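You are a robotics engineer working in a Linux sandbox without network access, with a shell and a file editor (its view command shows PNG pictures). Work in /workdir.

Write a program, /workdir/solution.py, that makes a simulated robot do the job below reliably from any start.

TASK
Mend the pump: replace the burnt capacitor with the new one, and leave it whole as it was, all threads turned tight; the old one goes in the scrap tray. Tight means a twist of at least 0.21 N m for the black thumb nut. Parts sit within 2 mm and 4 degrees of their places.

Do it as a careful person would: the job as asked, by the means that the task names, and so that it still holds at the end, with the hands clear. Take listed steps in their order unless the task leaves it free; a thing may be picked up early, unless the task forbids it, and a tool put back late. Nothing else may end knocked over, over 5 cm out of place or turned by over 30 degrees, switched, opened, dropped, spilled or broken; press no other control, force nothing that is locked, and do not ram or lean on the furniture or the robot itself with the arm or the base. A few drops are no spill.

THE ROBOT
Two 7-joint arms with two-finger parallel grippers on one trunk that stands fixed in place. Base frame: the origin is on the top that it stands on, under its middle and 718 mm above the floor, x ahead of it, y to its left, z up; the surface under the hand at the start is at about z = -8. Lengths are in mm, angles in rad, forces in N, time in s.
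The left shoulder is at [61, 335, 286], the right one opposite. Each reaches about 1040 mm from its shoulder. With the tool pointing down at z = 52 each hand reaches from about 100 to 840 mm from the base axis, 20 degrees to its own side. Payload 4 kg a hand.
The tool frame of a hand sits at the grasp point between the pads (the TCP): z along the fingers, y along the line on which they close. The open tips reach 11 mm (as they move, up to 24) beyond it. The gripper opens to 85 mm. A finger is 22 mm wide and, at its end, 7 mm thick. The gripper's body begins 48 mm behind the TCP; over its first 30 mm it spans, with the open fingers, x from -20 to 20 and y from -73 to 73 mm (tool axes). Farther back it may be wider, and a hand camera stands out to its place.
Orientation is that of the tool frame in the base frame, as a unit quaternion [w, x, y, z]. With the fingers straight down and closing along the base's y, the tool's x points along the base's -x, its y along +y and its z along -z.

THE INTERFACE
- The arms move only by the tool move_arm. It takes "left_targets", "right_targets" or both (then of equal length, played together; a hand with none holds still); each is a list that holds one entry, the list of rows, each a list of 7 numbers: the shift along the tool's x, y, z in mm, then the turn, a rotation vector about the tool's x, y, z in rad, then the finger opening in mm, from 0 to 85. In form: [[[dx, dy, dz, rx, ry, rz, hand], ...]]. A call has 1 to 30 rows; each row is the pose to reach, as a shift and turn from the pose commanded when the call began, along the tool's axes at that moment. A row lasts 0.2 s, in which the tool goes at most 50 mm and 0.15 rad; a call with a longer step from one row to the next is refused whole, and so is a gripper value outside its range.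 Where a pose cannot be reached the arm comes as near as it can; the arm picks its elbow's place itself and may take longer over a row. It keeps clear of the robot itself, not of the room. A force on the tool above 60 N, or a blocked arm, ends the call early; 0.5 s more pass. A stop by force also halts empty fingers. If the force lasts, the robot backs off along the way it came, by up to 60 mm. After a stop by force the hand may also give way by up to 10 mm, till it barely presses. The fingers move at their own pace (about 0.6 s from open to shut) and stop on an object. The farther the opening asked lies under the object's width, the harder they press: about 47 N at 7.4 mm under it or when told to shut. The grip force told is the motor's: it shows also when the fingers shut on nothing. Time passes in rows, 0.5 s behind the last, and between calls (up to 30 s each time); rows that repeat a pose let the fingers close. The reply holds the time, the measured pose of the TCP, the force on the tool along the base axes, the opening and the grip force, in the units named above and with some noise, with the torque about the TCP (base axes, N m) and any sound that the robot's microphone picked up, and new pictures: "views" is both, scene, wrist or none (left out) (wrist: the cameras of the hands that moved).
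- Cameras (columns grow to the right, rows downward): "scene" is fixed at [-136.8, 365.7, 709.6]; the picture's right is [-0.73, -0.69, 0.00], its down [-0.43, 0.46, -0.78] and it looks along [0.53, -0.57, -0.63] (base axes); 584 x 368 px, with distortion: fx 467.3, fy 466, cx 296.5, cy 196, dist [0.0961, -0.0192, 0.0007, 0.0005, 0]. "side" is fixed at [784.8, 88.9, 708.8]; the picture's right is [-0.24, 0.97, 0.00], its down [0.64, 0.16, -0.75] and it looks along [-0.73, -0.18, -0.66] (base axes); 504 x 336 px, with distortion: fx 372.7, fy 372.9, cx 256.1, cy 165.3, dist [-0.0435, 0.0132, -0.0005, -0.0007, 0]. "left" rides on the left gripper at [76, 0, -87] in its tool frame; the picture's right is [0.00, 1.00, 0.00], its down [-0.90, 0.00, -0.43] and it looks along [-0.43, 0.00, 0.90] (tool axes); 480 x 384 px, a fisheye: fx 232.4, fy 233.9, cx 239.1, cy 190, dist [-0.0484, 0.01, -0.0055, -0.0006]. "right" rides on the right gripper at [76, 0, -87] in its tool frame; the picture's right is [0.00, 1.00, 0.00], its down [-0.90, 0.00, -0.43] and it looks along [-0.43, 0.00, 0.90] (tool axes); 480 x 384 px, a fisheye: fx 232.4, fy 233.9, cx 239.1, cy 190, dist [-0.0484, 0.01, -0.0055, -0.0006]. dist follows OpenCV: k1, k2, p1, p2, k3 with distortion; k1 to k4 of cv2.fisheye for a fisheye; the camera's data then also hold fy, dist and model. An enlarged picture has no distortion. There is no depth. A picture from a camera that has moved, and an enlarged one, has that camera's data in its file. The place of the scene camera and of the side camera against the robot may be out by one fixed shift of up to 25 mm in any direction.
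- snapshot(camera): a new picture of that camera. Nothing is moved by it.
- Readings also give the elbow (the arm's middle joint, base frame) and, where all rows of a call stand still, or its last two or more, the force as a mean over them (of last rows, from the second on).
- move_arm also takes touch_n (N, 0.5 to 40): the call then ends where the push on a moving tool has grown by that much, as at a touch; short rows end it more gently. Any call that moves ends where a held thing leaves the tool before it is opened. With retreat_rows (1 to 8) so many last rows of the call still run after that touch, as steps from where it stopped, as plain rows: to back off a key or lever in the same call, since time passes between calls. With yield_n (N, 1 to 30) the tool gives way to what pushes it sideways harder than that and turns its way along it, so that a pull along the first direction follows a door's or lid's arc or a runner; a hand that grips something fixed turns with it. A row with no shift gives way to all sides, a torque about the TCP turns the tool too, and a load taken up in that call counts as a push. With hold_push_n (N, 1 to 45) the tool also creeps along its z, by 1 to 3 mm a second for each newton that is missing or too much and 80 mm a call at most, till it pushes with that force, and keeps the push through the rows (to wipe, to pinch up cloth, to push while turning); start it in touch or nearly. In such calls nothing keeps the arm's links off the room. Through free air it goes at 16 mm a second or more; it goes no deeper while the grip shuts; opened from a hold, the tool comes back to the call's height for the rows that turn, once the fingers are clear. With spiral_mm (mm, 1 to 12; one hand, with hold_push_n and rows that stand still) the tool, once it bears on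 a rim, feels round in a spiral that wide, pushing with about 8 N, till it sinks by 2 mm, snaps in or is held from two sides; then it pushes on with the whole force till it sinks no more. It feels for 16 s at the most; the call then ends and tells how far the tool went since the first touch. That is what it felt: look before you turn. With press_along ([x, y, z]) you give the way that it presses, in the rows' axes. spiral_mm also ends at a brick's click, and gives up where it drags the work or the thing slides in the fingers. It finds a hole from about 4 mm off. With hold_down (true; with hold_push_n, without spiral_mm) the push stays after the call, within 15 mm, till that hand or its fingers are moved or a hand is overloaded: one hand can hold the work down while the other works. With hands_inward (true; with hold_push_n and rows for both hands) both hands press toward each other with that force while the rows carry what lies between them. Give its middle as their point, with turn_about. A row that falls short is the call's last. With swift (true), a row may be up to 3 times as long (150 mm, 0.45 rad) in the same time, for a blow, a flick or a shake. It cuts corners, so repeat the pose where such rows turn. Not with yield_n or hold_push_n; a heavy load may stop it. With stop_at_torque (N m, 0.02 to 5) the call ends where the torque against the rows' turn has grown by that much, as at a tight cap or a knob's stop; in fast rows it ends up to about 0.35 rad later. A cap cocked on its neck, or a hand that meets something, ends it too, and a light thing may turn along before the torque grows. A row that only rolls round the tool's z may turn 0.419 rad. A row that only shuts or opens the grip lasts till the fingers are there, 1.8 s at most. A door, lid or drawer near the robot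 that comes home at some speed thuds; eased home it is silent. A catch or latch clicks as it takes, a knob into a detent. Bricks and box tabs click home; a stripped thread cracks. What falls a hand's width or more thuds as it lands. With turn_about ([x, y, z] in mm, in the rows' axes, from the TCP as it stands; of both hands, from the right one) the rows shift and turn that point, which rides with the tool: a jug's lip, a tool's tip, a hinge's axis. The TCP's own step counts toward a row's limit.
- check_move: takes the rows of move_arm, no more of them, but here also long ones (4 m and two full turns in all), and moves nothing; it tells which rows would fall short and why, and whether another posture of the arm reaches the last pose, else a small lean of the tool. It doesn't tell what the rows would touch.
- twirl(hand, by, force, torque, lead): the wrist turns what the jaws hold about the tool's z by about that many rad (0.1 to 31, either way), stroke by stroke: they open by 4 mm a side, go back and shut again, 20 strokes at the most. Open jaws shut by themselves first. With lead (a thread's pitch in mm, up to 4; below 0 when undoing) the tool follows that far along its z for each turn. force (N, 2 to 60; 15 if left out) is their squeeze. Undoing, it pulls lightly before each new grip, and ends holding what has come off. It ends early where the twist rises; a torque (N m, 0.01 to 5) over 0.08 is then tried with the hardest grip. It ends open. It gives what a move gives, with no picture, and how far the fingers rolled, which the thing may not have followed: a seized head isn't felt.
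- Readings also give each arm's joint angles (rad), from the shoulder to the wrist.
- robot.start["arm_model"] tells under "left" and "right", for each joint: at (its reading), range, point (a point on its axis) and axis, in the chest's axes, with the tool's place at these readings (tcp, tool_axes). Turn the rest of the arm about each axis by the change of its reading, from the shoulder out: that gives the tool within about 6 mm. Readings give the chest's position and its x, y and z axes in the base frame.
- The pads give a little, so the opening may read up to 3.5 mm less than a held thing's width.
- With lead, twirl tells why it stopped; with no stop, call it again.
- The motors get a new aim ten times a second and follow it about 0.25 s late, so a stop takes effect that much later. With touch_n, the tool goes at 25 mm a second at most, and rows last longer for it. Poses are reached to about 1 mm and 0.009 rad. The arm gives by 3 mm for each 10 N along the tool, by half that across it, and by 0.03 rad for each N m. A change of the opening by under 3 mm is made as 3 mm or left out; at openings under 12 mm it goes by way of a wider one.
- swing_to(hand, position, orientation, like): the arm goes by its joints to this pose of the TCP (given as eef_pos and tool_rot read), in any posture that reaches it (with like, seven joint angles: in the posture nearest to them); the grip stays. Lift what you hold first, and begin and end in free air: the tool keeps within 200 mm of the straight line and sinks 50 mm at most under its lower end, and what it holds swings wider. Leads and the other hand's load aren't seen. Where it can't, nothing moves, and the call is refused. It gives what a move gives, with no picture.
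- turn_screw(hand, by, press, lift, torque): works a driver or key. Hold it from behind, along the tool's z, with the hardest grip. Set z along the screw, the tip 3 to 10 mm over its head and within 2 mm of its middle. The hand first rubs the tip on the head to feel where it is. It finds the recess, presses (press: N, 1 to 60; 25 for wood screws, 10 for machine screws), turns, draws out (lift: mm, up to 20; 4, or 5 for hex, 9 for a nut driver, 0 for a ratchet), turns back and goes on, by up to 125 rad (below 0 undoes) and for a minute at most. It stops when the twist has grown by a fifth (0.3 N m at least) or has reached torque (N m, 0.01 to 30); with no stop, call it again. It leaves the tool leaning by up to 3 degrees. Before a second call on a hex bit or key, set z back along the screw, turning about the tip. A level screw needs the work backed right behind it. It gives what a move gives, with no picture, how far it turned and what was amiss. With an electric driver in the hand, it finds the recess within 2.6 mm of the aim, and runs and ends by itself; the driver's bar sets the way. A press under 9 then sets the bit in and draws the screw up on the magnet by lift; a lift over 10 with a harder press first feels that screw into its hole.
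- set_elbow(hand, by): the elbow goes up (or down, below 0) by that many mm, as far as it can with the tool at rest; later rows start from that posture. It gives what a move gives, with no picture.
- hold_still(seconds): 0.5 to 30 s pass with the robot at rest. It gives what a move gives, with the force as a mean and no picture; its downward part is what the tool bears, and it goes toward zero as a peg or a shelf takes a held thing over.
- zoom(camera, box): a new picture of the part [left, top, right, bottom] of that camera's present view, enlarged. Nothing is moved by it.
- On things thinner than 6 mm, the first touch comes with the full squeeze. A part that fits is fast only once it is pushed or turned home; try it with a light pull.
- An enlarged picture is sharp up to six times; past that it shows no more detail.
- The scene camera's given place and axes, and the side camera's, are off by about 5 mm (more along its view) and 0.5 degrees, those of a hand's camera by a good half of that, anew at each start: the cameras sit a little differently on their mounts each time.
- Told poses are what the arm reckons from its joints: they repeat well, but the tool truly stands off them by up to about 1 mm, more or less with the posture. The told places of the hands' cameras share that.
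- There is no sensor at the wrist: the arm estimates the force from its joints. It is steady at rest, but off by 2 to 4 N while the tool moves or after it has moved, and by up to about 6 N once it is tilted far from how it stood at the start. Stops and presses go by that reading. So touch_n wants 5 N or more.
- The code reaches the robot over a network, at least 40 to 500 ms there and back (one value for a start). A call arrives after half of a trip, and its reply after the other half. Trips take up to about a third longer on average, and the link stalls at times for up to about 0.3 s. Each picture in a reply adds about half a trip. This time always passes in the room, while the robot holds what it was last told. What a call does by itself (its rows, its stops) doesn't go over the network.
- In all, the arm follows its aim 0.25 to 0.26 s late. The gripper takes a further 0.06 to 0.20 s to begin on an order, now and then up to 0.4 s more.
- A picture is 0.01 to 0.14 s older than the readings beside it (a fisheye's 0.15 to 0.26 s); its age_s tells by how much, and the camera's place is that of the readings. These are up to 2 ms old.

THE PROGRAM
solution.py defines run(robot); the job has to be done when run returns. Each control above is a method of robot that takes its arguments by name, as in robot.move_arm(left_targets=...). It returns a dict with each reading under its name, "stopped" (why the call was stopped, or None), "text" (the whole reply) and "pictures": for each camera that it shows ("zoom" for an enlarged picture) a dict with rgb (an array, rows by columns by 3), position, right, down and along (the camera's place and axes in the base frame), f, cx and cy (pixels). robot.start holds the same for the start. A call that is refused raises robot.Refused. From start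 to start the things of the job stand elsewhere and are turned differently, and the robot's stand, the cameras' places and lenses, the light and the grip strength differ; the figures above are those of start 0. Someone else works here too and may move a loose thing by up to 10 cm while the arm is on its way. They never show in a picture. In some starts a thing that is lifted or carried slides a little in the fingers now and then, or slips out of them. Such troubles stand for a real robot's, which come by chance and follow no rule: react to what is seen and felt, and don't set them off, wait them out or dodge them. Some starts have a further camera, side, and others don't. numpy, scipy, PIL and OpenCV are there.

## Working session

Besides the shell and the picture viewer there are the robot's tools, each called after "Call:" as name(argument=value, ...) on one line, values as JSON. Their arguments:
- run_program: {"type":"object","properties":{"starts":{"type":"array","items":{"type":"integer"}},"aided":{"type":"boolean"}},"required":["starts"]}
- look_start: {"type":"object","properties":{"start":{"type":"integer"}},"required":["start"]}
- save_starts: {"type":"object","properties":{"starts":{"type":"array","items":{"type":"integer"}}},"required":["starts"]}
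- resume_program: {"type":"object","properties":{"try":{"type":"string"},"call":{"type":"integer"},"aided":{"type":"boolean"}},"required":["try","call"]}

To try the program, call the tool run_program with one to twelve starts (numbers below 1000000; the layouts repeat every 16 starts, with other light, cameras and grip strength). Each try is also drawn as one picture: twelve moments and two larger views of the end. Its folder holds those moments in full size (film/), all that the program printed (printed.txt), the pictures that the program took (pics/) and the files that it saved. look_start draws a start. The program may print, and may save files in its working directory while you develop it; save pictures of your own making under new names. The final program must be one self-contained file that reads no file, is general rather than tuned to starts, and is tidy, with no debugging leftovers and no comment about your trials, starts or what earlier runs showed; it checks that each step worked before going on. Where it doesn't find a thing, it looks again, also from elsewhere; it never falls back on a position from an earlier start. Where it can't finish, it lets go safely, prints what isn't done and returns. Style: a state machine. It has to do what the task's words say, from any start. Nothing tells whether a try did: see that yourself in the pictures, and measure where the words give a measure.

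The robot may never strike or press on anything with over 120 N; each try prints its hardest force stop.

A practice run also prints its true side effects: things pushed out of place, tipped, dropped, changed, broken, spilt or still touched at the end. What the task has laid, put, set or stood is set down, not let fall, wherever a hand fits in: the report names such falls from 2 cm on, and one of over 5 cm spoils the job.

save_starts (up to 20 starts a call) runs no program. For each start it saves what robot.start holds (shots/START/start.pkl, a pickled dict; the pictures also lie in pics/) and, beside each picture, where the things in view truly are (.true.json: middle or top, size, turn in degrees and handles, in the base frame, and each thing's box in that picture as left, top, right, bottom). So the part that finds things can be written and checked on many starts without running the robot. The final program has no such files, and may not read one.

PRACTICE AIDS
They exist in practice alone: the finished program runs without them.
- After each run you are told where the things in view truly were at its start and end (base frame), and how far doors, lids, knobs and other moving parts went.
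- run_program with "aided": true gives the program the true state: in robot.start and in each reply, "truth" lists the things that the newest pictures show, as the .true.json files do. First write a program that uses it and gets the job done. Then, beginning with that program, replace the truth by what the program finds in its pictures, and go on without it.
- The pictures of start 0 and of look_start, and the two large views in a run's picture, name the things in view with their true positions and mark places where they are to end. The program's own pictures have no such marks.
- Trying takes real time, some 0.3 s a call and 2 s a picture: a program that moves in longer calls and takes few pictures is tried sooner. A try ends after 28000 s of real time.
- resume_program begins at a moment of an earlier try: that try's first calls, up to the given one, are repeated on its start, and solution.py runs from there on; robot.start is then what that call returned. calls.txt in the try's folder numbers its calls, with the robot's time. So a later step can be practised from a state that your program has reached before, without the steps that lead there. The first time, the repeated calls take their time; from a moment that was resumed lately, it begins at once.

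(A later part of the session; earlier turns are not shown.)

Call:
run_program(starts=[49,50,51,52,53,54,55,56,57,58,59,64], aided=true)

```text
start 49: the program ran to its end; ended at 942 s after 342 calls; force stops 0; side effects: none; picture: runs/022_start49/film.png
truly, at the start (base frame, mm): blue water pump middle [223.0, 41.0, 86.0], turned -84.0 degrees; grey terminal cover middle [222.0, 53.0, 138.0], turned -84.0 degrees; new capacitor middle [220.0, 168.0, 9.0], turned -69.0 degrees; black thumb nut middle [224.0, 31.0, 177.0], turned -61.0 degrees; scrap tray top [247.0, -156.0, -1.0], turned -52.0 degrees; water pump leaflet middle [461.0, 74.0, 121.0], turned -81.0 degrees; scrap tray middle [247.0, -156.0, 7.0], turned -52.0 degrees; work cloth middle [578.0, 315.0, -4.0], its own corners [[237.0, 662.0, -3.0], [416.0, -134.0, -5.0], [878.0, 4.0, -5.0], [751.0, 729.0, -4.0]], 100% lying open; ball bearing middle [687.0, 407.0, 57.0], turned -81.0 degrees; part wound stator middle [687.0, 405.0, 52.0], turned -81.0 degrees; spares block middle [206.0, 248.0, 5.0], turned -54.0 degrees
truly, at the end (base frame, mm): blue water pump middle [224.0, 40.0, 86.0], turned -84.0 degrees; grey terminal cover middle [223.0, 52.0, 138.0], turned -84.0 degrees; new capacitor middle [221.0, 69.0, 132.0], turned 96.0 degrees; black thumb nut middle [225.0, 30.0, 176.0], turned 107.0 degrees; burnt capacitor middle [245.0, -153.0, 13.0], turned 38.0 degrees; scrap tray top [247.0, -156.0, -1.0], turned -52.0 degrees
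truly, parts that move: red side cutters handle turns from 0 (shut) to 38 (open) degrees: -0 at the start, -0 to -0 on the way, -0 at the end; orange side cutters handle turns from 0 (shut) to 38 (open) degrees: 0 at the start, 0 to 0 on the way, 0 at the end
END finish 941.6 right

start 50: the program ran to its end; ended at 818 s after 313 calls; force stops 0; side effects: none; picture: runs/022_start50/film.png
truly, at the start (base frame, mm): blue water pump middle [292.0, -14.0, 90.0], turned -86.0 degrees; grey terminal cover middle [291.0, -1.0, 144.0], turned -86.0 degrees; new capacitor middle [265.0, 233.0, 11.0], turned 117.0 degrees; black thumb nut middle [292.0, -24.0, 183.0], turned 109.0 degrees; scrap tray top [191.0, -277.0, 1.0], turned -100.0 degrees; water pump leaflet middle [467.0, -90.0, 125.0], turned -102.0 degrees; spares block middle [317.0, 176.0, 7.0], turned -77.0 degrees
truly, at the end (base frame, mm): blue water pump middle [292.0, -14.0, 90.0], turned -86.0 degrees; grey terminal cover middle [291.0, -2.0, 144.0], turned -86.0 degrees; new capacitor middle [290.0, 15.0, 138.0], turned -86.0 degrees; black thumb nut middle [292.0, -25.0, 183.0], turned 111.0 degrees; burnt capacitor middle [185.0, -281.0, 16.0], turned -41.0 degrees; scrap tray top [191.0, -277.0, 1.0], turned -100.0 degrees
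truly, parts that move: red side cutters handle turns from 0 (shut) to 38 (open) degrees: -0 at the start, -0 to -0 on the way, -0 at the end; orange side cutters handle turns from 0 (shut) to 38 (open) degrees: 0 at the start, 0 to 0 on the way, 0 at the end
take_cover#233: the left hand has no proper hold of the cover
take_cover#237: the cover is not where it was
END finish 817.7 left

start 51: the program ran to its end; ended at 1050 s after 465 calls; force stops 0; side effects: none; picture: runs/022_start51/film.png
truly, at the start (base frame, mm): blue water pump middle [125.0, -3.0, 89.0], turned -104.0 degrees; grey terminal cover middle [128.0, 10.0, 145.0], turned -104.0 degrees; new capacitor middle [282.0, 221.0, 11.0], turned 134.0 degrees; black thumb nut middle [123.0, -13.0, 185.0], turned 63.0 degrees; scrap tray top [183.0, -240.0, -2.0], turned -73.0 degrees; water pump leaflet middle [468.0, -89.0, 117.0], turned -102.0 degrees; spares block middle [263.0, 165.0, 4.0], turned -92.0 degrees
truly, at the end (base frame, mm): blue water pump middle [125.0, -3.0, 89.0], turned -104.0 degrees; grey terminal cover middle [128.0, 10.0, 145.0], turned -104.0 degrees; new capacitor middle [133.0, 27.0, 138.0], turned -105.0 degrees; black thumb nut middle [123.0, -13.0, 185.0], turned 149.0 degrees; burnt capacitor middle [185.0, -250.0, 12.0], turned 165.0 degrees; scrap tray top [183.0, -240.0, -2.0], turned -73.0 degrees
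truly, parts that move: red side cutters handle turns from 0 (shut) to 38 (open) degrees: -0 at the start, -0 to -0 on the way, -0 at the end; orange side cutters handle turns from 0 (shut) to 38 (open) degrees: 0 at the start, 0 to 0 on the way, 0 at the end
hand_over#180: the new capacitor is not to be seen in the helping hand
recover#188: something is in the way of the new
recover#193: something is in the way of the new
recover#197: something is in the way of the new
recover#201: something is in the way of the new
press_home#281: the new capacitor does not go home
press_home#294: the new capacitor does not go home
press_home#307: the new capacitor does not go home
press_home#321: the new capacitor does not go home
fit_cover#398: the cover does not go in
END finish 1050.1 left

start 52: the program ran to its end; ended at 916 s after 320 calls; force stops 0; side effects: none; picture: runs/022_start52/film.png
truly, at the start (base frame, mm): blue water pump middle [204.0, 372.0, 95.0], turned 72.0 degrees; grey terminal cover middle [199.0, 359.0, 156.0], turned 72.0 degrees; new capacitor middle [16.0, 66.0, 6.0], turned 69.0 degrees; black thumb nut middle [207.0, 384.0, 200.0], turned 72.0 degrees; scrap tray top [118.0, 634.0, -6.0], turned 63.0 degrees
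truly, at the end (base frame, mm): blue water pump middle [204.0, 372.0, 95.0], turned 72.0 degrees; grey terminal cover middle [199.0, 359.0, 156.0], turned 72.0 degrees; new capacitor middle [194.0, 341.0, 149.0], turned 72.0 degrees; black thumb nut middle [207.0, 384.0, 200.0], turned 64.0 degrees; burnt capacitor middle [121.0, 640.0, 10.0], turned 154.0 degrees; scrap tray top [118.0, 634.0, -6.0], turned 63.0 degrees
END finish 916.3 left

start 53: the program ran to its end; ended at 832 s after 285 calls; force stops 0; side effects: none; picture: runs/022_start53/film.png
truly, at the start (base frame, mm): blue water pump middle [153.0, -109.0, 86.0], turned -68.0 degrees; grey terminal cover middle [148.0, -98.0, 141.0], turned -68.0 degrees; new capacitor middle [307.0, 75.0, 6.0], turned -143.0 degrees; black thumb nut middle [157.0, -119.0, 183.0], turned -100.0 degrees; scrap tray top [303.0, -297.0, -5.0], turned -81.0 degrees; water pump leaflet middle [474.0, -90.0, 115.0], turned -85.0 degrees
truly, at the end (base frame, mm): blue water pump middle [153.0, -109.0, 86.0], turned -68.0 degrees; grey terminal cover middle [148.0, -98.0, 141.0], turned -68.0 degrees; new capacitor middle [142.0, -81.0, 135.0], turned -67.0 degrees; black thumb nut middle [157.0, -119.0, 181.0], turned 78.0 degrees; burnt capacitor middle [302.0, -297.0, 10.0], turned -170.0 degrees; scrap tray top [303.0, -297.0, -5.0], turned -81.0 degrees
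truly, parts that move: red side cutters handle turns from 0 (shut) to 38 (open) degrees: -0 at the start, -0 to -0 on the way, -0 at the end; orange side cutters handle turns from 0 (shut) to 38 (open) degrees: 0 at the start, 0 to 0 on the way, 0 at the end
END finish 832.1 right

start 54: the program ran to its end; ended at 1026 s after 353 calls; force stops 0; side effects: none; picture: runs/022_start54/film.png
truly, at the start (base frame, mm): blue water pump middle [149.0, 31.0, 91.0], turned -105.0 degrees; grey terminal cover middle [152.0, 43.0, 149.0], turned -105.0 degrees; new capacitor middle [373.0, 149.0, 8.0], turned 145.0 degrees; black thumb nut middle [146.0, 20.0, 190.0], turned -10.0 degrees; scrap tray top [243.0, -222.0, -4.0], turned -73.0 degrees; water pump leaflet middle [453.0, -42.0, 122.0], turned -100.0 degrees; scrap tray middle [243.0, -222.0, 5.0], turned -73.0 degrees; spares block middle [277.0, 188.0, 3.0], turned -112.0 degrees
truly, at the end (base frame, mm): blue water pump middle [149.0, 30.0, 91.0], turned -105.0 degrees; grey terminal cover middle [153.0, 43.0, 148.0], turned -105.0 degrees; new capacitor middle [158.0, 60.0, 141.0], turned -104.0 degrees; black thumb nut middle [146.0, 19.0, 189.0], turned -84.0 degrees; burnt capacitor middle [246.0, -223.0, 12.0], turned -133.0 degrees; scrap tray top [243.0, -222.0, -4.0], turned -73.0 degrees
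truly, parts that move: red side cutters handle turns from 0 (shut) to 38 (open) degrees: -0 at the start, -0 to -0 on the way, -0 at the end; orange side cutters handle turns from 0 (shut) to 38 (open) degrees: 0 at the start, 0 to 0 on the way, 0 at the end
pick_new#168: the new slipped out of the right hand
END finish 1025.8 right

start 55: the program ran to its end; ended at 971 s after 325 calls; force stops 0; side effects: none; picture: runs/022_start55/film.png
truly, at the start (base frame, mm): blue water pump middle [267.0, -32.0, 90.0], turned -98.0 degrees; grey terminal cover middle [269.0, -19.0, 145.0], turned -98.0 degrees; new capacitor middle [245.0, 219.0, 11.0], turned 132.0 degrees; black thumb nut middle [266.0, -42.0, 185.0], turned -98.0 degrees; scrap tray top [286.0, -289.0, -2.0], turned -58.0 degrees; water pump leaflet middle [477.0, -10.0, 118.0], turned -80.0 degrees; spares block middle [210.0, 161.0, 4.0], turned -99.0 degrees
truly, at the end (base frame, mm): blue water pump middle [267.0, -32.0, 90.0], turned -98.0 degrees; grey terminal cover middle [269.0, -19.0, 145.0], turned -98.0 degrees; new capacitor middle [271.0, -2.0, 139.0], turned -97.0 degrees; black thumb nut middle [266.0, -43.0, 185.0], turned 53.0 degrees; burnt capacitor middle [290.0, -291.0, 13.0], turned 62.0 degrees; scrap tray top [286.0, -289.0, -2.0], turned -58.0 degrees
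truly, parts that move: red side cutters handle turns from 0 (shut) to 38 (open) degrees: 0 at the start, 0 to 0 on the way, 0 at the end; orange side cutters handle turns from 0 (shut) to 38 (open) degrees: 0 at the start, 0 to 0 on the way, 0 at the end
END finish 970.7 left

start 56: the program ran to its end; ended at 955 s after 342 calls; force stops 0; side effects: none; picture: runs/022_start56/film.png
truly, at the start (base frame, mm): blue water pump middle [131.0, 16.0, 97.0], turned 87.0 degrees; grey terminal cover middle [130.0, 3.0, 155.0], turned 87.0 degrees; new capacitor middle [-9.0, -88.0, 14.0], turned -93.0 degrees; black thumb nut middle [132.0, 28.0, 196.0], turned -95.0 degrees; scrap tray top [15.0, 203.0, 2.0], turned 90.0 degrees
truly, at the end (base frame, mm): blue water pump middle [131.0, 16.0, 97.0], turned 87.0 degrees; grey terminal cover middle [130.0, 3.0, 154.0], turned 87.0 degrees; new capacitor middle [129.0, -15.0, 148.0], turned -92.0 degrees; black thumb nut middle [132.0, 28.0, 195.0], turned -74.0 degrees; burnt capacitor middle [14.0, 189.0, 18.0], turned -53.0 degrees; scrap tray top [14.0, 202.0, 2.0], turned 90.0 degrees
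pick_new#149: the right arm has no free way
take_cover#220: the right hand finds no room there
take_cover#232: the left hand has no proper hold of the cover
take_cover#236: the cover is not where it was
tighten#311: the nut is not to be seen on the stud
tighten#326: the nut is not to be seen on the stud
END finish 954.7 left

start 57: the program ran to its end; ended at 989 s after 369 calls; force stops 0; side effects: none; picture: runs/022_start57/film.png
truly, at the start (base frame, mm): blue water pump middle [192.0, -43.0, 88.0], turned -98.0 degrees; grey terminal cover middle [194.0, -31.0, 142.0], turned -98.0 degrees; new capacitor middle [289.0, 163.0, 12.0], turned 76.0 degrees; black thumb nut middle [191.0, -54.0, 180.0], turned -98.0 degrees; scrap tray top [254.0, -263.0, -1.0], turned -104.0 degrees; water pump leaflet middle [461.0, 10.0, 120.0], turned -77.0 degrees; spares block middle [229.0, 174.0, 5.0], turned -91.0 degrees; scrap tray middle [254.0, -263.0, 9.0], turned -104.0 degrees
truly, at the end (base frame, mm): blue water pump middle [192.0, -44.0, 88.0], turned -98.0 degrees; grey terminal cover middle [193.0, -31.0, 142.0], turned -98.0 degrees; new capacitor middle [196.0, -14.0, 135.0], turned 84.0 degrees; black thumb nut middle [191.0, -54.0, 180.0], turned -117.0 degrees; burnt capacitor middle [254.0, -269.0, 14.0], turned 166.0 degrees; scrap tray top [254.0, -263.0, -1.0], turned -104.0 degrees
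truly, parts that move: red side cutters handle turns from 0 (shut) to 38 (open) degrees: 0 at the start, 0 to 0 on the way, 0 at the end; orange side cutters handle turns from 0 (shut) to 38 (open) degrees: -0 at the start, -0 to -0 on the way, -0 at the end
plug_in#257: the new does not go in
END finish 989.3 left

start 58: the program ran to its end; ended at 993 s after 298 calls; force stops 0; side effects: none; picture: runs/022_start58/film.png
truly, at the start (base frame, mm): blue water pump middle [259.0, 15.0, 91.0], turned -108.0 degrees; grey terminal cover middle [263.0, 26.0, 145.0], turned -108.0 degrees; new capacitor middle [290.0, 211.0, 13.0], turned -10.0 degrees; black thumb nut middle [256.0, 5.0, 184.0], turned -108.0 degrees; scrap tray top [260.0, -241.0, 3.0], turned -85.0 degrees; water pump leaflet middle [471.0, -9.0, 126.0], turned -91.0 degrees; spares block middle [239.0, 209.0, 9.0], turned -98.0 degrees; scrap tray middle [260.0, -241.0, 12.0], turned -85.0 degrees
truly, at the end (base frame, mm): blue water pump middle [259.0, 14.0, 91.0], turned -108.0 degrees; grey terminal cover middle [262.0, 26.0, 145.0], turned -108.0 degrees; new capacitor middle [268.0, 42.0, 139.0], turned -107.0 degrees; black thumb nut middle [256.0, 4.0, 184.0], turned -48.0 degrees; burnt capacitor middle [259.0, -244.0, 17.0], turned 156.0 degrees; scrap tray top [260.0, -241.0, 3.0], turned -85.0 degrees
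truly, parts that move: red side cutters handle turns from 0 (shut) to 38 (open) degrees: -0 at the start, -0 to -0 on the way, -0 at the end; orange side cutters handle turns from 0 (shut) to 38 (open) degrees: -0 at the start, -0 to -0 on the way, -0 at the end
END finish 993.3 left

start 59: the program ran to its end; ended at 1046 s after 348 calls; force stops 0; side effects: none; picture: runs/022_start59/film.png
truly, at the start (base frame, mm): blue water pump middle [194.0, -153.0, 94.0], turned -13.0 degrees; grey terminal cover middle [181.0, -150.0, 149.0], turned -13.0 degrees; new capacitor middle [303.0, 78.0, 13.0], turned -19.0 degrees; black thumb nut middle [204.0, -156.0, 188.0], turned -13.0 degrees; scrap tray top [314.0, -347.0, 2.0], turned -62.0 degrees; water pump leaflet middle [483.0, -113.0, 126.0], turned -77.0 degrees; scrap tray middle [314.0, -347.0, 10.0], turned -62.0 degrees
truly, at the end (base frame, mm): blue water pump middle [194.0, -154.0, 94.0], turned -12.0 degrees; grey terminal cover middle [182.0, -151.0, 149.0], turned -13.0 degrees; new capacitor middle [165.0, -147.0, 142.0], turned -13.0 degrees; black thumb nut middle [205.0, -156.0, 188.0], turned -81.0 degrees; burnt capacitor middle [316.0, -350.0, 17.0], turned 147.0 degrees; scrap tray top [314.0, -347.0, 2.0], turned -62.0 degrees
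truly, parts that move: red side cutters handle turns from 0 (shut) to 38 (open) degrees: -0 at the start, -0 to -0 on the way, -0 at the end
END finish 1046.3 left

start 64: the program ran to its end; ended at 968 s after 317 calls; force stops 0; side effects: none; picture: runs/022_start64/film.png
truly, at the start (base frame, mm): blue water pump middle [286.0, -41.0, 83.0], turned -76.0 degrees; grey terminal cover middle [283.0, -29.0, 136.0], turned -76.0 degrees; new capacitor middle [275.0, 95.0, 6.0], turned -91.0 degrees; black thumb nut middle [288.0, -51.0, 176.0], turned -62.0 degrees; scrap tray top [355.0, -207.0, -4.0], turned -81.0 degrees; water pump leaflet middle [505.0, -13.0, 118.0], turned -79.0 degrees; scrap tray middle [355.0, -207.0, 5.0], turned -81.0 degrees; spares block middle [243.0, 149.0, 2.0], turned -90.0 degrees
truly, at the end (base frame, mm): blue water pump middle [286.0, -41.0, 83.0], turned -76.0 degrees; grey terminal cover middle [284.0, -29.0, 136.0], turned -76.0 degrees; new capacitor middle [279.0, -13.0, 130.0], turned -75.0 degrees; black thumb nut middle [289.0, -51.0, 174.0], turned 170.0 degrees; burnt capacitor middle [354.0, -201.0, 10.0], turned 9.0 degrees; scrap tray top [355.0, -207.0, -4.0], turned -81.0 degrees
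truly, parts that move: red side cutters handle turns from 0 (shut) to 38 (open) degrees: -0 at the start, -0 to -0 on the way, -0 at the end; orange side cutters handle turns from 0 (shut) to 38 (open) degrees: 0 at the start, 0 to 0 on the way, 0 at the end
END finish 967.8 right
```

```bash
cd /workdir && ls && wc -l src/*.py && cat src/80_job.py
```

```text
dev.py
e1.py
e2.py
e3.py
e4.py
e5.py
e6.py
e7.py
ed.py
fake.py
fake2.py
go.py
kin.py
lg.sh
lib0.py
mk.py
model.py
mont.py
off.py
pics
pr.sh
runs
shots
solution.py
src
src_013
start0
t
t.py
truth.py
view
x1.py
x2.py
x3.py
  146 src/10_geom.py
  104 src/20_arm.py
  317 src/30_motion.py
   64 src/40_eye.py
   73 src/45_parts.py
  274 src/50_see.py
   79 src/55_find.py
  288 src/70_bench.py
   80 src/75_grasps.py
  577 src/80_job.py
 2002 total


# ---------------------------------------------------------------- the job

TIGHT = 0.42        # N m asked of the last turn, well over the 0.21 N m that count as tight
HOLD_DOWN = 35.0    # N on the board while the old capacitor is pulled
MOST_STEPS, MOST_TRIES = 100, 8
ON_THE_PUMP = ("nut", "cover", "stud", *CANS)


class Job(Bench):
    """Each state does one step, checks it and names the next state."""

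    def __init__(self, robot):
        super().__init__(robot)
        self.done, self.failures = set(), collections.Counter()
        self.trouble, self.afresh = None, False

    def work(self, state="survey"):
        for steps in itertools.count():
            self.rig.whim = 5.0 * self.failures[state]
            try:
                state = getattr(self, state if steps < MOST_STEPS else "give_up")()
            except Trouble as trouble:
                print(f"{state}: {trouble}")
                self.failures[state] += 1
                self.trouble, self.afresh = trouble, self.failures[state] % 3 == 0
                state = "recover" if self.failures[state] < MOST_TRIES else "give_up"
            if state is None:
                return

    def next_step(self):
        """The state that follows from what is on the pump and in the hands."""
        arm, closing = self.holder, "new" in self.fitted
        for state in ("survey", "measure"):
            if state not in self.done:
                return state
        if arm.holds == "nut":
            return "start_nut" if closing and arm.grasp[2, 2] < -0.99 else "park_nut"
        if arm.holds == "cover":
            return "fit_cover" if closing else "park_cover"
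        if arm.holds == "old":
            return "scrap_old"
        if arm.holds == "new":
            return "check_blades" if arm is self.main and arm.grasp[2, 2] < -0.85 else "relay_new"
        if closing and "press_home" not in self.done:
            return "press_home"
        if closing:
            return "tighten" if "nut" in self.fitted else "take_nut" if "cover" in self.fitted else "take_cover"
        for name, state in (("nut", "unscrew"), ("cover", "take_cover"), ("old", "pull_old")):
            if name in self.fitted:
                return state
        return "pick_new" if "check_tray" in self.done else "pick_old"

    @property
    def holder(self):
        return self.helper if self.helper.holds else self.main

    # -- when a step has failed

    def recover(self):
        """Brings the hands into free air, sees what they still hold, and looks for what is missing.

        A load that sits badly, or with which a step keeps failing, is put down, to be taken afresh."""
        lost = self.trouble.name if isinstance(self.trouble, Missing) else None
        if lost:
            self.misses.append((lost, self.middle(lost)))
        for arm in (self.helper, self.main):
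            if arm.holds and (not arm.squeezes or arm.width < arm.held_width - 3):
                lost, arm.holds, arm.load = arm.holds, None, ()
                self.note_fall(lost, arm.pose @ arm.grasp)
            elif arm.holds in self.fitted or (arm.holds and arm.holds == arm.other.holds):
                self.let_go(arm)
            self.back_off(arm)
            if arm.holds and (not self.check_grasp(arm) or self.afresh):
                self.rest(arm.other)
                self.park(arm, leeway=15)
        if lost:
            self.search(lost)
        elif isinstance(self.trouble, Barred) and not self.holder.holds and self.helper.eye.correction.any():
            self.main, self.helper = self.helper, self.main
        return self.next_step()

    def give_up(self):
        for arm in self.rig.arms:
            for self.rig.whim in (0, 10, 20):
                with contextlib.suppress(Trouble):
                    if arm.holds in self.fitted:
                        self.let_go(arm)
                    self.back_off(arm)
                    if arm.holds and arm.squeezes:
                        self.check_grasp(arm)
                        self.park(arm, leeway=8 + self.rig.whim)
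                    self.rest(arm)
        steps = {"the old capacitor is not in the scrap tray": "check_tray" in self.done,
                 "the new capacitor is not fitted": "press_home" in self.done,
                 "the cover is not on": "cover" in self.fitted,
                 "the nut is not tight": "tighten" in self.done}
        print("Not done:", "; ".join(step for step, done in steps.items() if not done) or "the hands are not at rest")

    # -- finding everything

    def survey(self):
        self.rig.table, again = -5.0, self.failures["survey"]
        offset = 70 * heading(2.0 * again) * bool(again)
        self.rest(self.main)
        for arm in (self.helper, self.main):
            for x, y, yaw, lean in ((260, 130, math.pi, 0), (330, 40, 0, 0), (230, 140, 0, -0.35), (380, 560, 0, 0)):
                T = downward(offset * (y < 500) + (x, y * arm.side, 420), yaw)
                with contextlib.suppress(Barred):
                    arm.travel([T @ spin(lean * Y), T @ spin(0.6 * Z), T @ spin(-0.6 * Z)], 85)
                    self.views.append(arm.eye.look())
        self.find_pump()
        points = landmarks(self.views)
        points = points[(np.abs(points[:, 2] - 140) < 125) & (self.rig.distance(points, ("leaflet",)) > 30)]
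        leaflet = find_leaflet(points, self.rig.table)
        if leaflet is not None:
            self.note("leaflet", leaflet)
            self.footprints += list(apply(leaflet, oblong(0 * X, 0.9 * LEAFLET_WIDTH, 0))[:, :2])
        for name in ("tray", "block", "new"):
            height = self.rig.table + (CAN_RADIUS if name == "new" else LOOKS[name].middle[2])
            for T in self.sightings(name, self.views, height)[:1]:
                self.note(name, T)
                self.footprints += list((self.middle(name) + ring(LOOKS[name].width / 2, n=8))[:, :2])
        for name in ("tray", "new") + ("leaflet", "block") * (not again):
            if name not in self.places:
                raise Trouble(f"the {name} is nowhere to be seen")
        self.done.add("survey")
        return "measure"

    def find_pump(self):
        """Looks closer at what may be the cover until the warning sign turns up."""
        for T in self.sightings("cover", self.views, self.rig.table + PUMP_HEIGHT):
            point = apply(T, LOOKS["cover"].middle)
            arm = self.looker(point)
            with contextlib.suppress(Barred):
                self.face(arm, point, (230, 280), 0)
                cover = level_cover(arm.eye.zoom(point, 80), point[2], self.size, 8.0)
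                if cover is not None:
                    self.footprints += list(apply(cover, oblong(-10 * X, 220, 108))[:, :2])
                    return self.note_pump(cover)
        raise Trouble("the pump is nowhere to be seen")

    def ease(self, arm):
        """How well the arm can do the work at the pump and the tray, with the other arm helping."""
        pump, new = self.places["pump"], self.places["new"]
        places, costs = scrap_places(self.places["tray"], self.size)
        tasks = [(arm, *cover_grasps(pump, self.size)), (arm, nut_grasps(pump, self.size), 0),
                 (arm, *self.pulling_grasps(arm)), (arm, places @ top_grasps(np.eye(4), self.size)[0][0], costs / 3)]
        tasks += [(arm.other, *lying_grasps(can, self.size, "foot")[:2]) for can in (new, reversed_can(new, self.size))]
        ratings = [(hand.rate(poses, 45, ("tray", "table", *ON_THE_PUMP)) - costs).max() for hand, poses, costs in tasks]
        return np.maximum(ratings, [-150] * 4 + [-30] * 2).sum()

    def measure(self):
        """Each hand looks at the warning sign from all round, to learn its camera's place and the pump's."""
        self.helper, self.main = sorted(self.rig.arms, key=self.ease)
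        for arm in (self.helper, self.main):
            self.rest(arm.other)
            if not self.circle(arm) and (arm is self.main or not self.failures["measure"]):
                raise Missing("cover")
        self.done.add("measure")
        return "unscrew"

    def circle(self, arm):
        """Tells whether the hand saw the sign well enough."""
        sign = functools.partial(self.middle, "cover")
        axes = downward(sign() + 60 * Z, 0)
        axes = (axes @ spin(-arm.chain.solve(axes)[0][0, 6] * arm.chain.sense * Z))[:3, :3]
        order, sights, miss = arm.chain.sense * (-1 if arm.joints[6] > 0 else 1), [], np.inf
        for roll, height, lean in ((-2.4, 170, 0 * X), (-1.6, 100, 0.4 * Y), (-0.8, 60, 0 * X), (-0.5, 75, -0.4 * X),
                                   (0.3, 75, 0.4 * X), (0.8, 60, 0 * X), (1.6, 75, -0.3 * Y), (2.4, 60, 0 * X)):
            away = np.cross(unit(sign() - arm.chain.shoulder), Z)
            ways = list(itertools.product((0, 50, 100), (0, 0.35, 0.7, 1.0, -0.35)))
            poses = [pose(sign(), turn(slant * away) @ axes) @ spin(roll * order * Z) @ spin(lean) @ shift(z=-height - more)
                     for more, slant in ways]
            try:
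                arm.travel(arm.ranked(poses, 85, np.abs(ways) @ (0.2, 40), back=0), 85)
            except Barred:
                continue
            view = arm.eye.zoom(sign(), 45)
            corners = sign_near(view, self.places["pump"], self.size)
            if corners is not None:
                sights.append((view, corners))
            if corners is not None and len(sights) > 1:
                cover, size, miss = calibrate(arm.eye, sights, self.places["pump"], self.size)
                if miss < 1.2:
                    self.size, self.rig.table = size, cover[2, 3] - PUMP_HEIGHT * size
                    self.note_pump(cover)
        if len(sights) < 5 or miss > 1.2:
            arm.eye.correction = np.zeros(6)
        return arm.eye.correction.any()

    # -- opening the pump

    def for_turning(self, poses, way, room=1.5):
        """Of the tool poses at the nut, those first that leave the wrist room to turn that way."""
        chain = self.main.chain
        costs = 6 * np.abs(chain.solve(poses)[0][:, 6] + room * way * chain.sense)
        return self.main.ranked(poses, 45, costs, ON_THE_PUMP)

    def nut_height(self, view):
        """How far over the cover the view shows the nut on the stud."""
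        pump = self.places["pump"]
        nut, found = self.fit("nut", [view], pump @ shift(z=1), [0.3, 0.3, 2.5, 0.01, 0.01, 0.2], 3)
        if found < PLAIN - 0.1:
            raise Trouble("the nut is not to be seen on the stud")
        return nut[2, 3] - pump[2, 3]

    def reach_nut(self, way):
        """Brings the open hand round the nut on the stud."""
        arm = self.main
        self.see_cover(arm, self.for_turning(nut_grasps(self.places["pump"], self.size), way)[0])
        nut = self.places["pump"] @ shift(z=np.clip(self.nut_height(arm.eye.zoom(self.middle("nut"), 30)) - 1, 0, 7))
        self.reach(arm, self.for_turning(nut_grasps(nut, self.size), way)[0], 45)

    def leave_nut(self):
        self.main.grip(50)
        self.main.advance(-50)

    def turn_nut(self, way, torque, *reports):
        """Turns the nut until the robot gives one of the reports. An arm that has wound itself up starts anew."""
        arm = self.main
        for _ in range(10):
            if gap(arm.pose, self.places["pump"])[0] > 45:
                self.reach_nut(way)
            text = arm.act("twirl", by=25.0 * way, force=25.0, lead=1.0 * way, torque=torque)["text"]
            if any(report in text for report in reports):
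                return
            if arm.wound:
                self.leave_nut()
        raise Trouble(f"the nut does not come {'tight' if way > 0 else 'off'}")

    def unscrew(self):
        arm = self.main
        self.turn_nut(-1, 0.7, "come off")
        self.fitted.remove("nut")
        self.hold(arm, "nut", inverse(nut_grasps(np.eye(4), self.size)[0]))
        arm.opening = 0.0
        arm.advance(-25)
        self.check_grasp(arm)
        return "park_nut"

    def park_nut(self):
        self.park(self.holder)
        return self.next_step()

    def take_cover(self):
        """From the pump or from the table; from there, with the hold that is known to suit the pump."""
        arm = self.main

        def grasps():
            poses, costs = cover_grasps(self.places["cover"], self.size)
            costs = costs - arm.rate(cover_grasps(self.places["pump"], self.size)[0], 75, ON_THE_PUMP).clip(-100)
            return arm.ranked(poses, 75, costs, ("cover", "stud", *CANS))

        self.see_cover(arm, grasps()[0])
        self.reach(arm, grasps()[0], 75)
        self.take(arm, "cover", COVER_WIDTH * self.size, 5.0)
        arm.rise(12, 3)
        self.fitted.discard("cover")
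        arm.rise((COVER_HEIGHT + STUD_HEIGHT) * self.size + 4, 12)
        return self.next_step()

    def park_cover(self):
        self.park(self.holder)
        return self.next_step()

    # -- the old capacitor

    def press_approaches(self, arm):
        poses, costs = presses(self.places["pump"], self.size)
        return shift(z=6) @ arm.ranked(poses, 0, costs, ("nut", "cover") * ("cover" in self.fitted), 45, True) @ shift(z=-45)

    def pulling_grasps(self, arm):
        """Grasps of the old capacitor and their costs, which are high if the other hand then has no way to the board."""
        poses, costs = top_grasps(self.socket, self.size)
        ratings = arm.rate(poses, 44, ON_THE_PUMP) - costs
        for i in np.argsort(-ratings)[:min(4, np.isfinite(ratings).sum())]:
            with arm.supposed_at(poses[i], 30), arm.other.supposed_at(self.rests(arm.other)[0], 0), contextlib.suppress(Barred):
                arm.other.way(self.press_approaches(arm.other), 0, ON_THE_PUMP)
                costs[i] -= 100
                break
        return poses, costs + 100

    def hold_down(self):
        """The helper presses on the board, for the pump is light enough to come up with the capacitor."""
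        arm = self.helper
        arm.grip(0)
        T = arm.travel(self.press_approaches(arm), within=1.0) @ shift(z=45)
        if arm.meets(T, 12) or not arm.feel(shift(z=-20) @ T, 1.5, 9):
            raise Trouble("the helping hand does not find the board")
        arm.play([arm.aim] * 8, hold_push_n=HOLD_DOWN, hold_down=True, press_along=(-arm.aim[2, :3]).tolist())
        return T

    def pull_old(self):
        arm = self.main
        self.rest(arm.other)
        poses, costs = self.pulling_grasps(arm)
        grasp = inverse(self.socket) @ arm.travel(arm.ranked(poses, 44, costs, ("old", "stud")) @ shift(z=-55), 85)
        self.see(arm, "pump")
        self.reach(arm, self.socket @ grasp @ shift(z=55), 44)
        self.take(arm, "old", 2 * CAN_RADIUS * self.size)
        press = self.hold_down()
        seated, unloaded = arm.aim, arm.reading("wrist_force")[2]
        arm.rise(26, 2)
        if arm.reading("wrist_force")[2] < unloaded - 10:
            arm.go(seated, step=2)
            raise Trouble("the old capacitor does not come out")
        self.fitted.remove("old")
        self.helper.go(press, step=5)
        self.helper.advance(-45)
        arm.rise(60, 15)
        self.rest(self.helper)
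        return "scrap_old"

    def see_tray(self, arm):
        self.face(arm, self.middle("tray"), (130, 200), 70)
        self.see(arm, "tray")

    def scrap_old(self):
        arm = self.holder
        self.see_tray(arm)
        places, costs = scrap_places(self.places["tray"], self.size)
        if abs(arm.grasp[2, 2]) < 0.7:
            places, costs = np.array([self.places["tray"] @ lying(18 * Z, yaw) for yaw in ROLLS]) @ self.upside(arm), 0
        self.lower(arm, arm.ranked(places @ inverse(arm.grasp), 45, costs, ("tray", "table")))
        return "check_tray"

    def check_tray(self):
        arm = self.looker(self.middle("tray"))
        self.see_tray(arm)
        view = arm.eye.zoom(self.middle("tray"), 70)
        inside = apply(self.places["tray"], np.mgrid[-36:37:2, -32:33:2, 16:17].reshape(3, -1).T)
        if not np.diff(np.nanpercentile(sample(brownness(view), view.project(inside)), [35, 94])) > 0.17:
            raise Missing("old")
        self.done.add("check_tray")
        return "pick_new"

    def pick_old(self):
        if np.linalg.norm((self.middle("old") - self.middle("tray"))[:2]) < 35:
            self.done.add("check_tray")
        else:
            self.pick("old", [(arm, "across", 0) for arm in self.rig.arms])
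        return self.next_step()

    # -- the new capacitor

    def pick(self, name, ways):
        """Picks a lying capacitor up in the best of the ways (arm, kind of grasp, cost); tells the kind."""
        arm, ignore = self.looker(self.middle(name)), (name, "table")
        self.face(arm, self.middle(name), (90, 140, 200))
        self.see(arm, name)
        for _ in range(3):
            can, options = self.places[name], []
            for arm, way, cost in ways:
                poses, costs, width = lying_grasps(can, self.size, way)
                rating = (arm.rate(poses, width + 14, ignore, 48) - costs).max() - cost
                options.append((rating + self.rig.whim * self.rig.dice.random(), arm, way, poses, costs, width))
            _, arm, way, poses, costs, width = max(options, key=lambda option: option[0])
            self.rest(arm.other)
            T = arm.travel(arm.ranked(poses, width + 14, costs, ignore, 48) @ shift(z=-48), width + 14) @ shift(z=48)
            self.see(arm, name)
            distance, angle = gap(can, self.places[name])
            if distance < 6 and angle < 0.12:
                self.reach(arm, self.places[name] @ inverse(can) @ T, width + 14, back=48)
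                self.take(arm, name, width)
                arm.advance(-48, 12)
                self.check_grasp(arm)
                return way
        raise Missing(name)

    def pick_new(self):
        ways = [(arm, way, cost) for arm in self.rig.arms for way, cost in (("across", 25), ("ends", 35))]
        return "hand_over" if self.pick("new", [(self.helper, "foot", 0), *ways]) == "foot" else "relay_new"

    def relay_new(self):
        """Lays the capacitor where the helper can take it by its foot."""
        arm, rolls = self.holder, np.array([0, 0.3, -0.3, 0.6, -0.6])
        self.rest(arm.other)
        spots, costs = self.free_spots(self.helper, self.middle("pump") * (1, 0.5, 1) + 80 * X, 120)
        cans = np.array([lying(spot + CAN_RADIUS * self.size * Z, yaw) for spot in spots for yaw in ROLLS])
        grasps, grasp_costs, width = lying_grasps(cans[0], self.size, "foot")
        foot = inverse(cans[0]) @ grasps[grasp_costs.argmin()]
        costs = np.repeat(costs, len(ROLLS)) - self.helper.rate(shift(z=20) @ cans @ foot, width + 14, ("table",))
        poses = cans[:, None] @ [spin(roll * Z) for roll in rolls] @ self.upside(arm) @ inverse(arm.grasp)
        self.lower(arm, arm.ranked(poses, arm.width + 14, np.add.outer(costs, 25 * np.abs(rolls)).ravel(), ("table",)))
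        return "pick_new"

    def meetings(self, offer, grasps):
        """Poses of the capacitor in mid-air, the best first, that suit the helper at offer and the main hand at one
        of the grasps; both are given in the capacitor's frame."""
        level = inverse(frame((0, 0, 0), Z, offer[:3, 2]))
        places = np.array(list(itertools.product((200, 270, 340, 410), (-200, -100, 0, 100, 200), (170, 250, 330))))
        cans, costs = [], []
        for place, safe in zip(places, self.inland(places) > 0):
            for azimuth, lean, roll in itertools.product((1.1, 1.57, 2.0), (0.7, 1.0), (0, 0.4, -0.4)):
                axis = math.sin(lean) * heading(azimuth * self.main.side) + math.cos(lean) * Z
                cans.append(frame(place, axis, -Z) @ spin(roll * Z) @ level)
                costs.append(0.03 * place[2] + 5 * abs(roll) + 10 * (not safe))
        costs = costs - self.main.rate(np.array(cans)[:, None] @ grasps, 50, back=90).reshape(len(cans), -1).max(1)
        return self.helper.ranked(np.array(cans) @ offer, 50, costs, back=90) @ inverse(offer)

    def read_blades(self, arm, views):
        """Puts the roll of the capacitor in the hand right, by views that are given in the hand's frame."""
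        rolled, plain = fit_blades(views, arm.grasp, self.size)
        if plain < PLAIN_BLADES:
            raise Trouble("the capacitor's blades are not to be seen")
        arm.grasp = rolled

    def hand_over(self):
        giver, taker = self.helper, self.main
        poses, costs = top_grasps(self.socket, self.size)
        grasps = np.array([spin(roll * Z) for roll in (0, math.pi)]) @ inverse(self.socket) @ taker.ranked(poses, 44, costs, ("stud",))[0]
        self.read_blades(giver, [giver.eye.zoom(apply(giver.pose @ giver.grasp, 10 * Z), 35).within(giver.pose)])
        giver.travel(self.meetings(inverse(giver.grasp), grasps) @ inverse(giver.grasp))
        self.check_grasp(giver)
        can = giver.pose @ giver.grasp
        grasp = inverse(can) @ taker.travel(taker.ranked(can @ grasps, 50, back=90) @ shift(z=-85), 50) @ shift(z=85)
        taker.go(can @ grasp @ shift(z=-35))
        can, found = self.fit("new", [taker.eye.zoom(apply(can, 25 * Z), 40)], can, [2, 2, 2, 0.02, 0.02, 1e-4], 6)
        if found < PLAIN - 0.15:
            raise Trouble("the new capacitor is not to be seen in the helping hand")
        self.places["new"] = can
        taker.go(can @ grasp @ shift(z=-28), within=0.7)
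        if taker.meets(can @ grasp):
            raise Trouble("the hands met")
        self.take(taker, "new", 2 * CAN_RADIUS * self.size)
        giver.holds, giver.load = None, ()
        giver.grip(55)
        giver.advance(-60)
        return "check_blades"

    def check_blades(self):
        """The helper looks from two sides at the blades of the capacitor in the main hand."""
        arm, looker, views = self.main, self.helper, []
        stance = frame(55 * X - 35 * Z, -X, -Z)
        grasps = np.array([spin(roll * Z) for roll in ROLLS]) @ inverse(arm.grasp)
        if gap(looker.pose, arm.pose)[0] > 200:
            can = self.meetings(stance, grasps)[0]
            arm.travel(arm.ranked(can @ grasps, 50, back=0))
        else:
            can = arm.pose @ arm.grasp
            can = frame(can[:3, 3], can[:3, 2], -looker.pose[:3, 2])
        looker.travel(looker.ranked([can @ spin(roll * Z) @ stance for roll in (0, 0.4, -0.4)], 70, np.arange(3), back=0), 70)
        for wanted in (0, 1.0):
            toward = (inverse(arm.pose @ arm.grasp) @ looker.pose)[:3, 3]
            rolls = wrap(bearing(toward) + np.array([wanted, -wanted, wanted + math.pi, math.pi - wanted]))
            poses = [arm.pose @ arm.grasp @ spin(roll * Z) @ inverse(arm.grasp) for roll in rolls]
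            with contextlib.suppress(Barred):
                arm.travel(arm.ranked(poses, 40, 5 * np.abs(rolls), back=0, other=True))
            views.append(looker.eye.zoom(apply(arm.pose @ arm.grasp, 15 * Z), 38).within(arm.pose))
        if not self.check_grasp(arm, views):
            raise Trouble("the new capacitor is not to be seen in the hand")
        self.read_blades(arm, views)
        return "plug_in"

    def plug_in(self):
        """Touches the board beside the slots to learn its height, feels for the slots and starts the blades in them."""
        arm, depth = self.main, BLADE_LENGTH * self.size
        poses = np.array([self.socket @ spin(roll * Z) @ inverse(arm.grasp) for roll in (0, math.pi)])
        T = arm.ranked(poses, 40, 3 * poses[:, :3, 0] @ self.socket[:3, 0], ("stud", "pump"))[0]
        home = inverse(self.socket) @ T @ arm.grasp
        self.peer(arm, self.middle("pump"), T, 35, 135)
        self.see(arm, "pump")
        arm.travel(shift(z=75) @ self.socket @ home @ inverse(arm.grasp))
        self.check_slide(arm)
        T = self.socket @ home @ inverse(arm.grasp)
        T[2, 3] = arm.peck(pose(-4.5 * self.socket[:3, 0]) @ T, depth + 8, -5)[2] - depth
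        arm.rise(5)
        self.rig.heard.clear()
        arm.seat(T, depth, depth - 1.4, 1.0)
        arm.press(T[2, 3] - 2, 26.0, "snap")
        self.let_go(arm)
        self.fitted.add("new")
        self.note("new", self.socket)
        arm.advance(-55)
        return "press_home"

    def press_home(self):
        """The contacts may take more force than the grip can carry, so the shut fingers press on the top."""
        arm = self.main
        if not self.rig.has_heard("snap"):
            poses, costs = top_grasps(self.socket, self.size)
            top = apply(self.socket, CAN_LENGTH * self.size * Z)
            poses = arm.ranked([tips_on(top, T) for T in poses], 0, costs, ("stud", "new"))
            arm.grip(0)
            T = shift(z=-30) @ arm.travel(shift(z=30) @ poses)
            arm.peck(T, BLADE_LENGTH + 6, -10)
            arm.press(T[2, 3] - 4, 54.0, "snap")
            proud = arm.pose[2, 3] - T[2, 3]
            arm.rise(45)
            if not self.rig.has_heard("snap") and abs(proud) > 2:
                raise Trouble("the new capacitor does not go home")
        self.done.add("press_home")
        return "take_cover"

    # -- closing the pump

    def fit_cover(self):
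        arm, lift = self.main, (COVER_HEIGHT + STUD_HEIGHT) * self.size
        self.peer(arm, self.middle("pump"), self.places["pump"] @ inverse(arm.grasp), 85, 150)
        self.see(arm, "pump")
        pump = self.places["pump"]
        arm.travel(shift(z=lift + 25) @ pump @ inverse(arm.grasp))
        self.check_slide(arm)
        T = pump @ inverse(arm.grasp)
        arm.go(shift(z=lift + 5) @ T, within=0.7)
        if arm.meets(shift(z=18) @ T, 9):
            raise Trouble("the cover meets something on its way down")
        arm.seat(T, 13.0, 2.2, 0.8)
        self.let_go(arm)
        arm.advance(-50)
        self.note("cover", pump)
        self.see_cover(arm, T)
        distance, angle = gap(self.places["cover"], pump)
        if distance > 3 or angle > 0.03:
            raise Trouble("the cover does not sit on the pump")
        self.fitted.add("cover")
        return "take_nut"

    def take_nut(self):
        arm = self.main

        def grasps():
            return arm.ranked(nut_grasps(self.places["nut"], self.size), 50, ignore=("nut", "table"))

        self.peer(arm, self.middle("nut"), grasps()[0], 10, 60)
        self.see(arm, "nut")
        self.reach(arm, grasps()[0], 50)
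        self.take(arm, "nut", NUT_WIDTH * self.size)
        arm.advance(-50, 15)
        return "start_nut"

    def start_nut(self):
        """Gives the nut its first turn without letting go, and tries with a light pull whether it has caught."""
        arm, rim = self.main, STUD_HEIGHT * self.size

        def homes():
            return self.for_turning(np.array([self.places["pump"] @ spin(roll * Z) @ inverse(arm.grasp) for roll in ROLLS]), 1, 2.4)

        self.see_cover(arm, homes()[0])
        home = shift(z=-40) @ arm.travel(shift(z=40) @ homes()) @ arm.grasp
        if self.check_grasp(arm) and arm.grasp[2, 2] > -0.99:
            return "park_nut"
        T = home @ inverse(arm.grasp)
        arm.go(shift(z=rim + 4) @ T, step=15, within=0.4)
        if not arm.feel(shift(z=-3) @ T, 0.8, 6):
            raise Trouble("the nut does not find the stud")
        about = arm.aim @ arm.grasp
        arm.play([about @ spin(-0.14 * k * Z) @ inverse(arm.grasp) for k in range(1, 31)], hold_push_n=6.0)
        if not arm.tug():
            raise Trouble("the nut has not caught the thread")
        self.let_go(arm, 16)
        self.fitted.add("nut")
        nut = upright(self.places["nut"][:3, 3], bearing(arm.aim[:3, 0]))
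        arm.go(nut_grasps(nut, self.size)[0], step=5, within=0.7)
        return "tighten"

    def tighten(self):
        """The twist is read only roughly, so it has to rise twice, and the nut has to be seen down on the cover."""
        arm = self.main
        for _ in range(2):
            self.turn_nut(1, TIGHT, "torque asked for", "turns too hard")
        self.leave_nut()
        self.see_cover(arm, arm.aim)
        if self.nut_height(arm.eye.zoom(self.middle("nut"), 30)) > 3.5:
            raise Trouble("the nut is not down on the cover")
        self.done.add("tighten")
        return "finish"

    def finish(self):
        for arm in self.rig.arms:
            self.rest(arm)


def run(robot):
    Job(robot).work()
```

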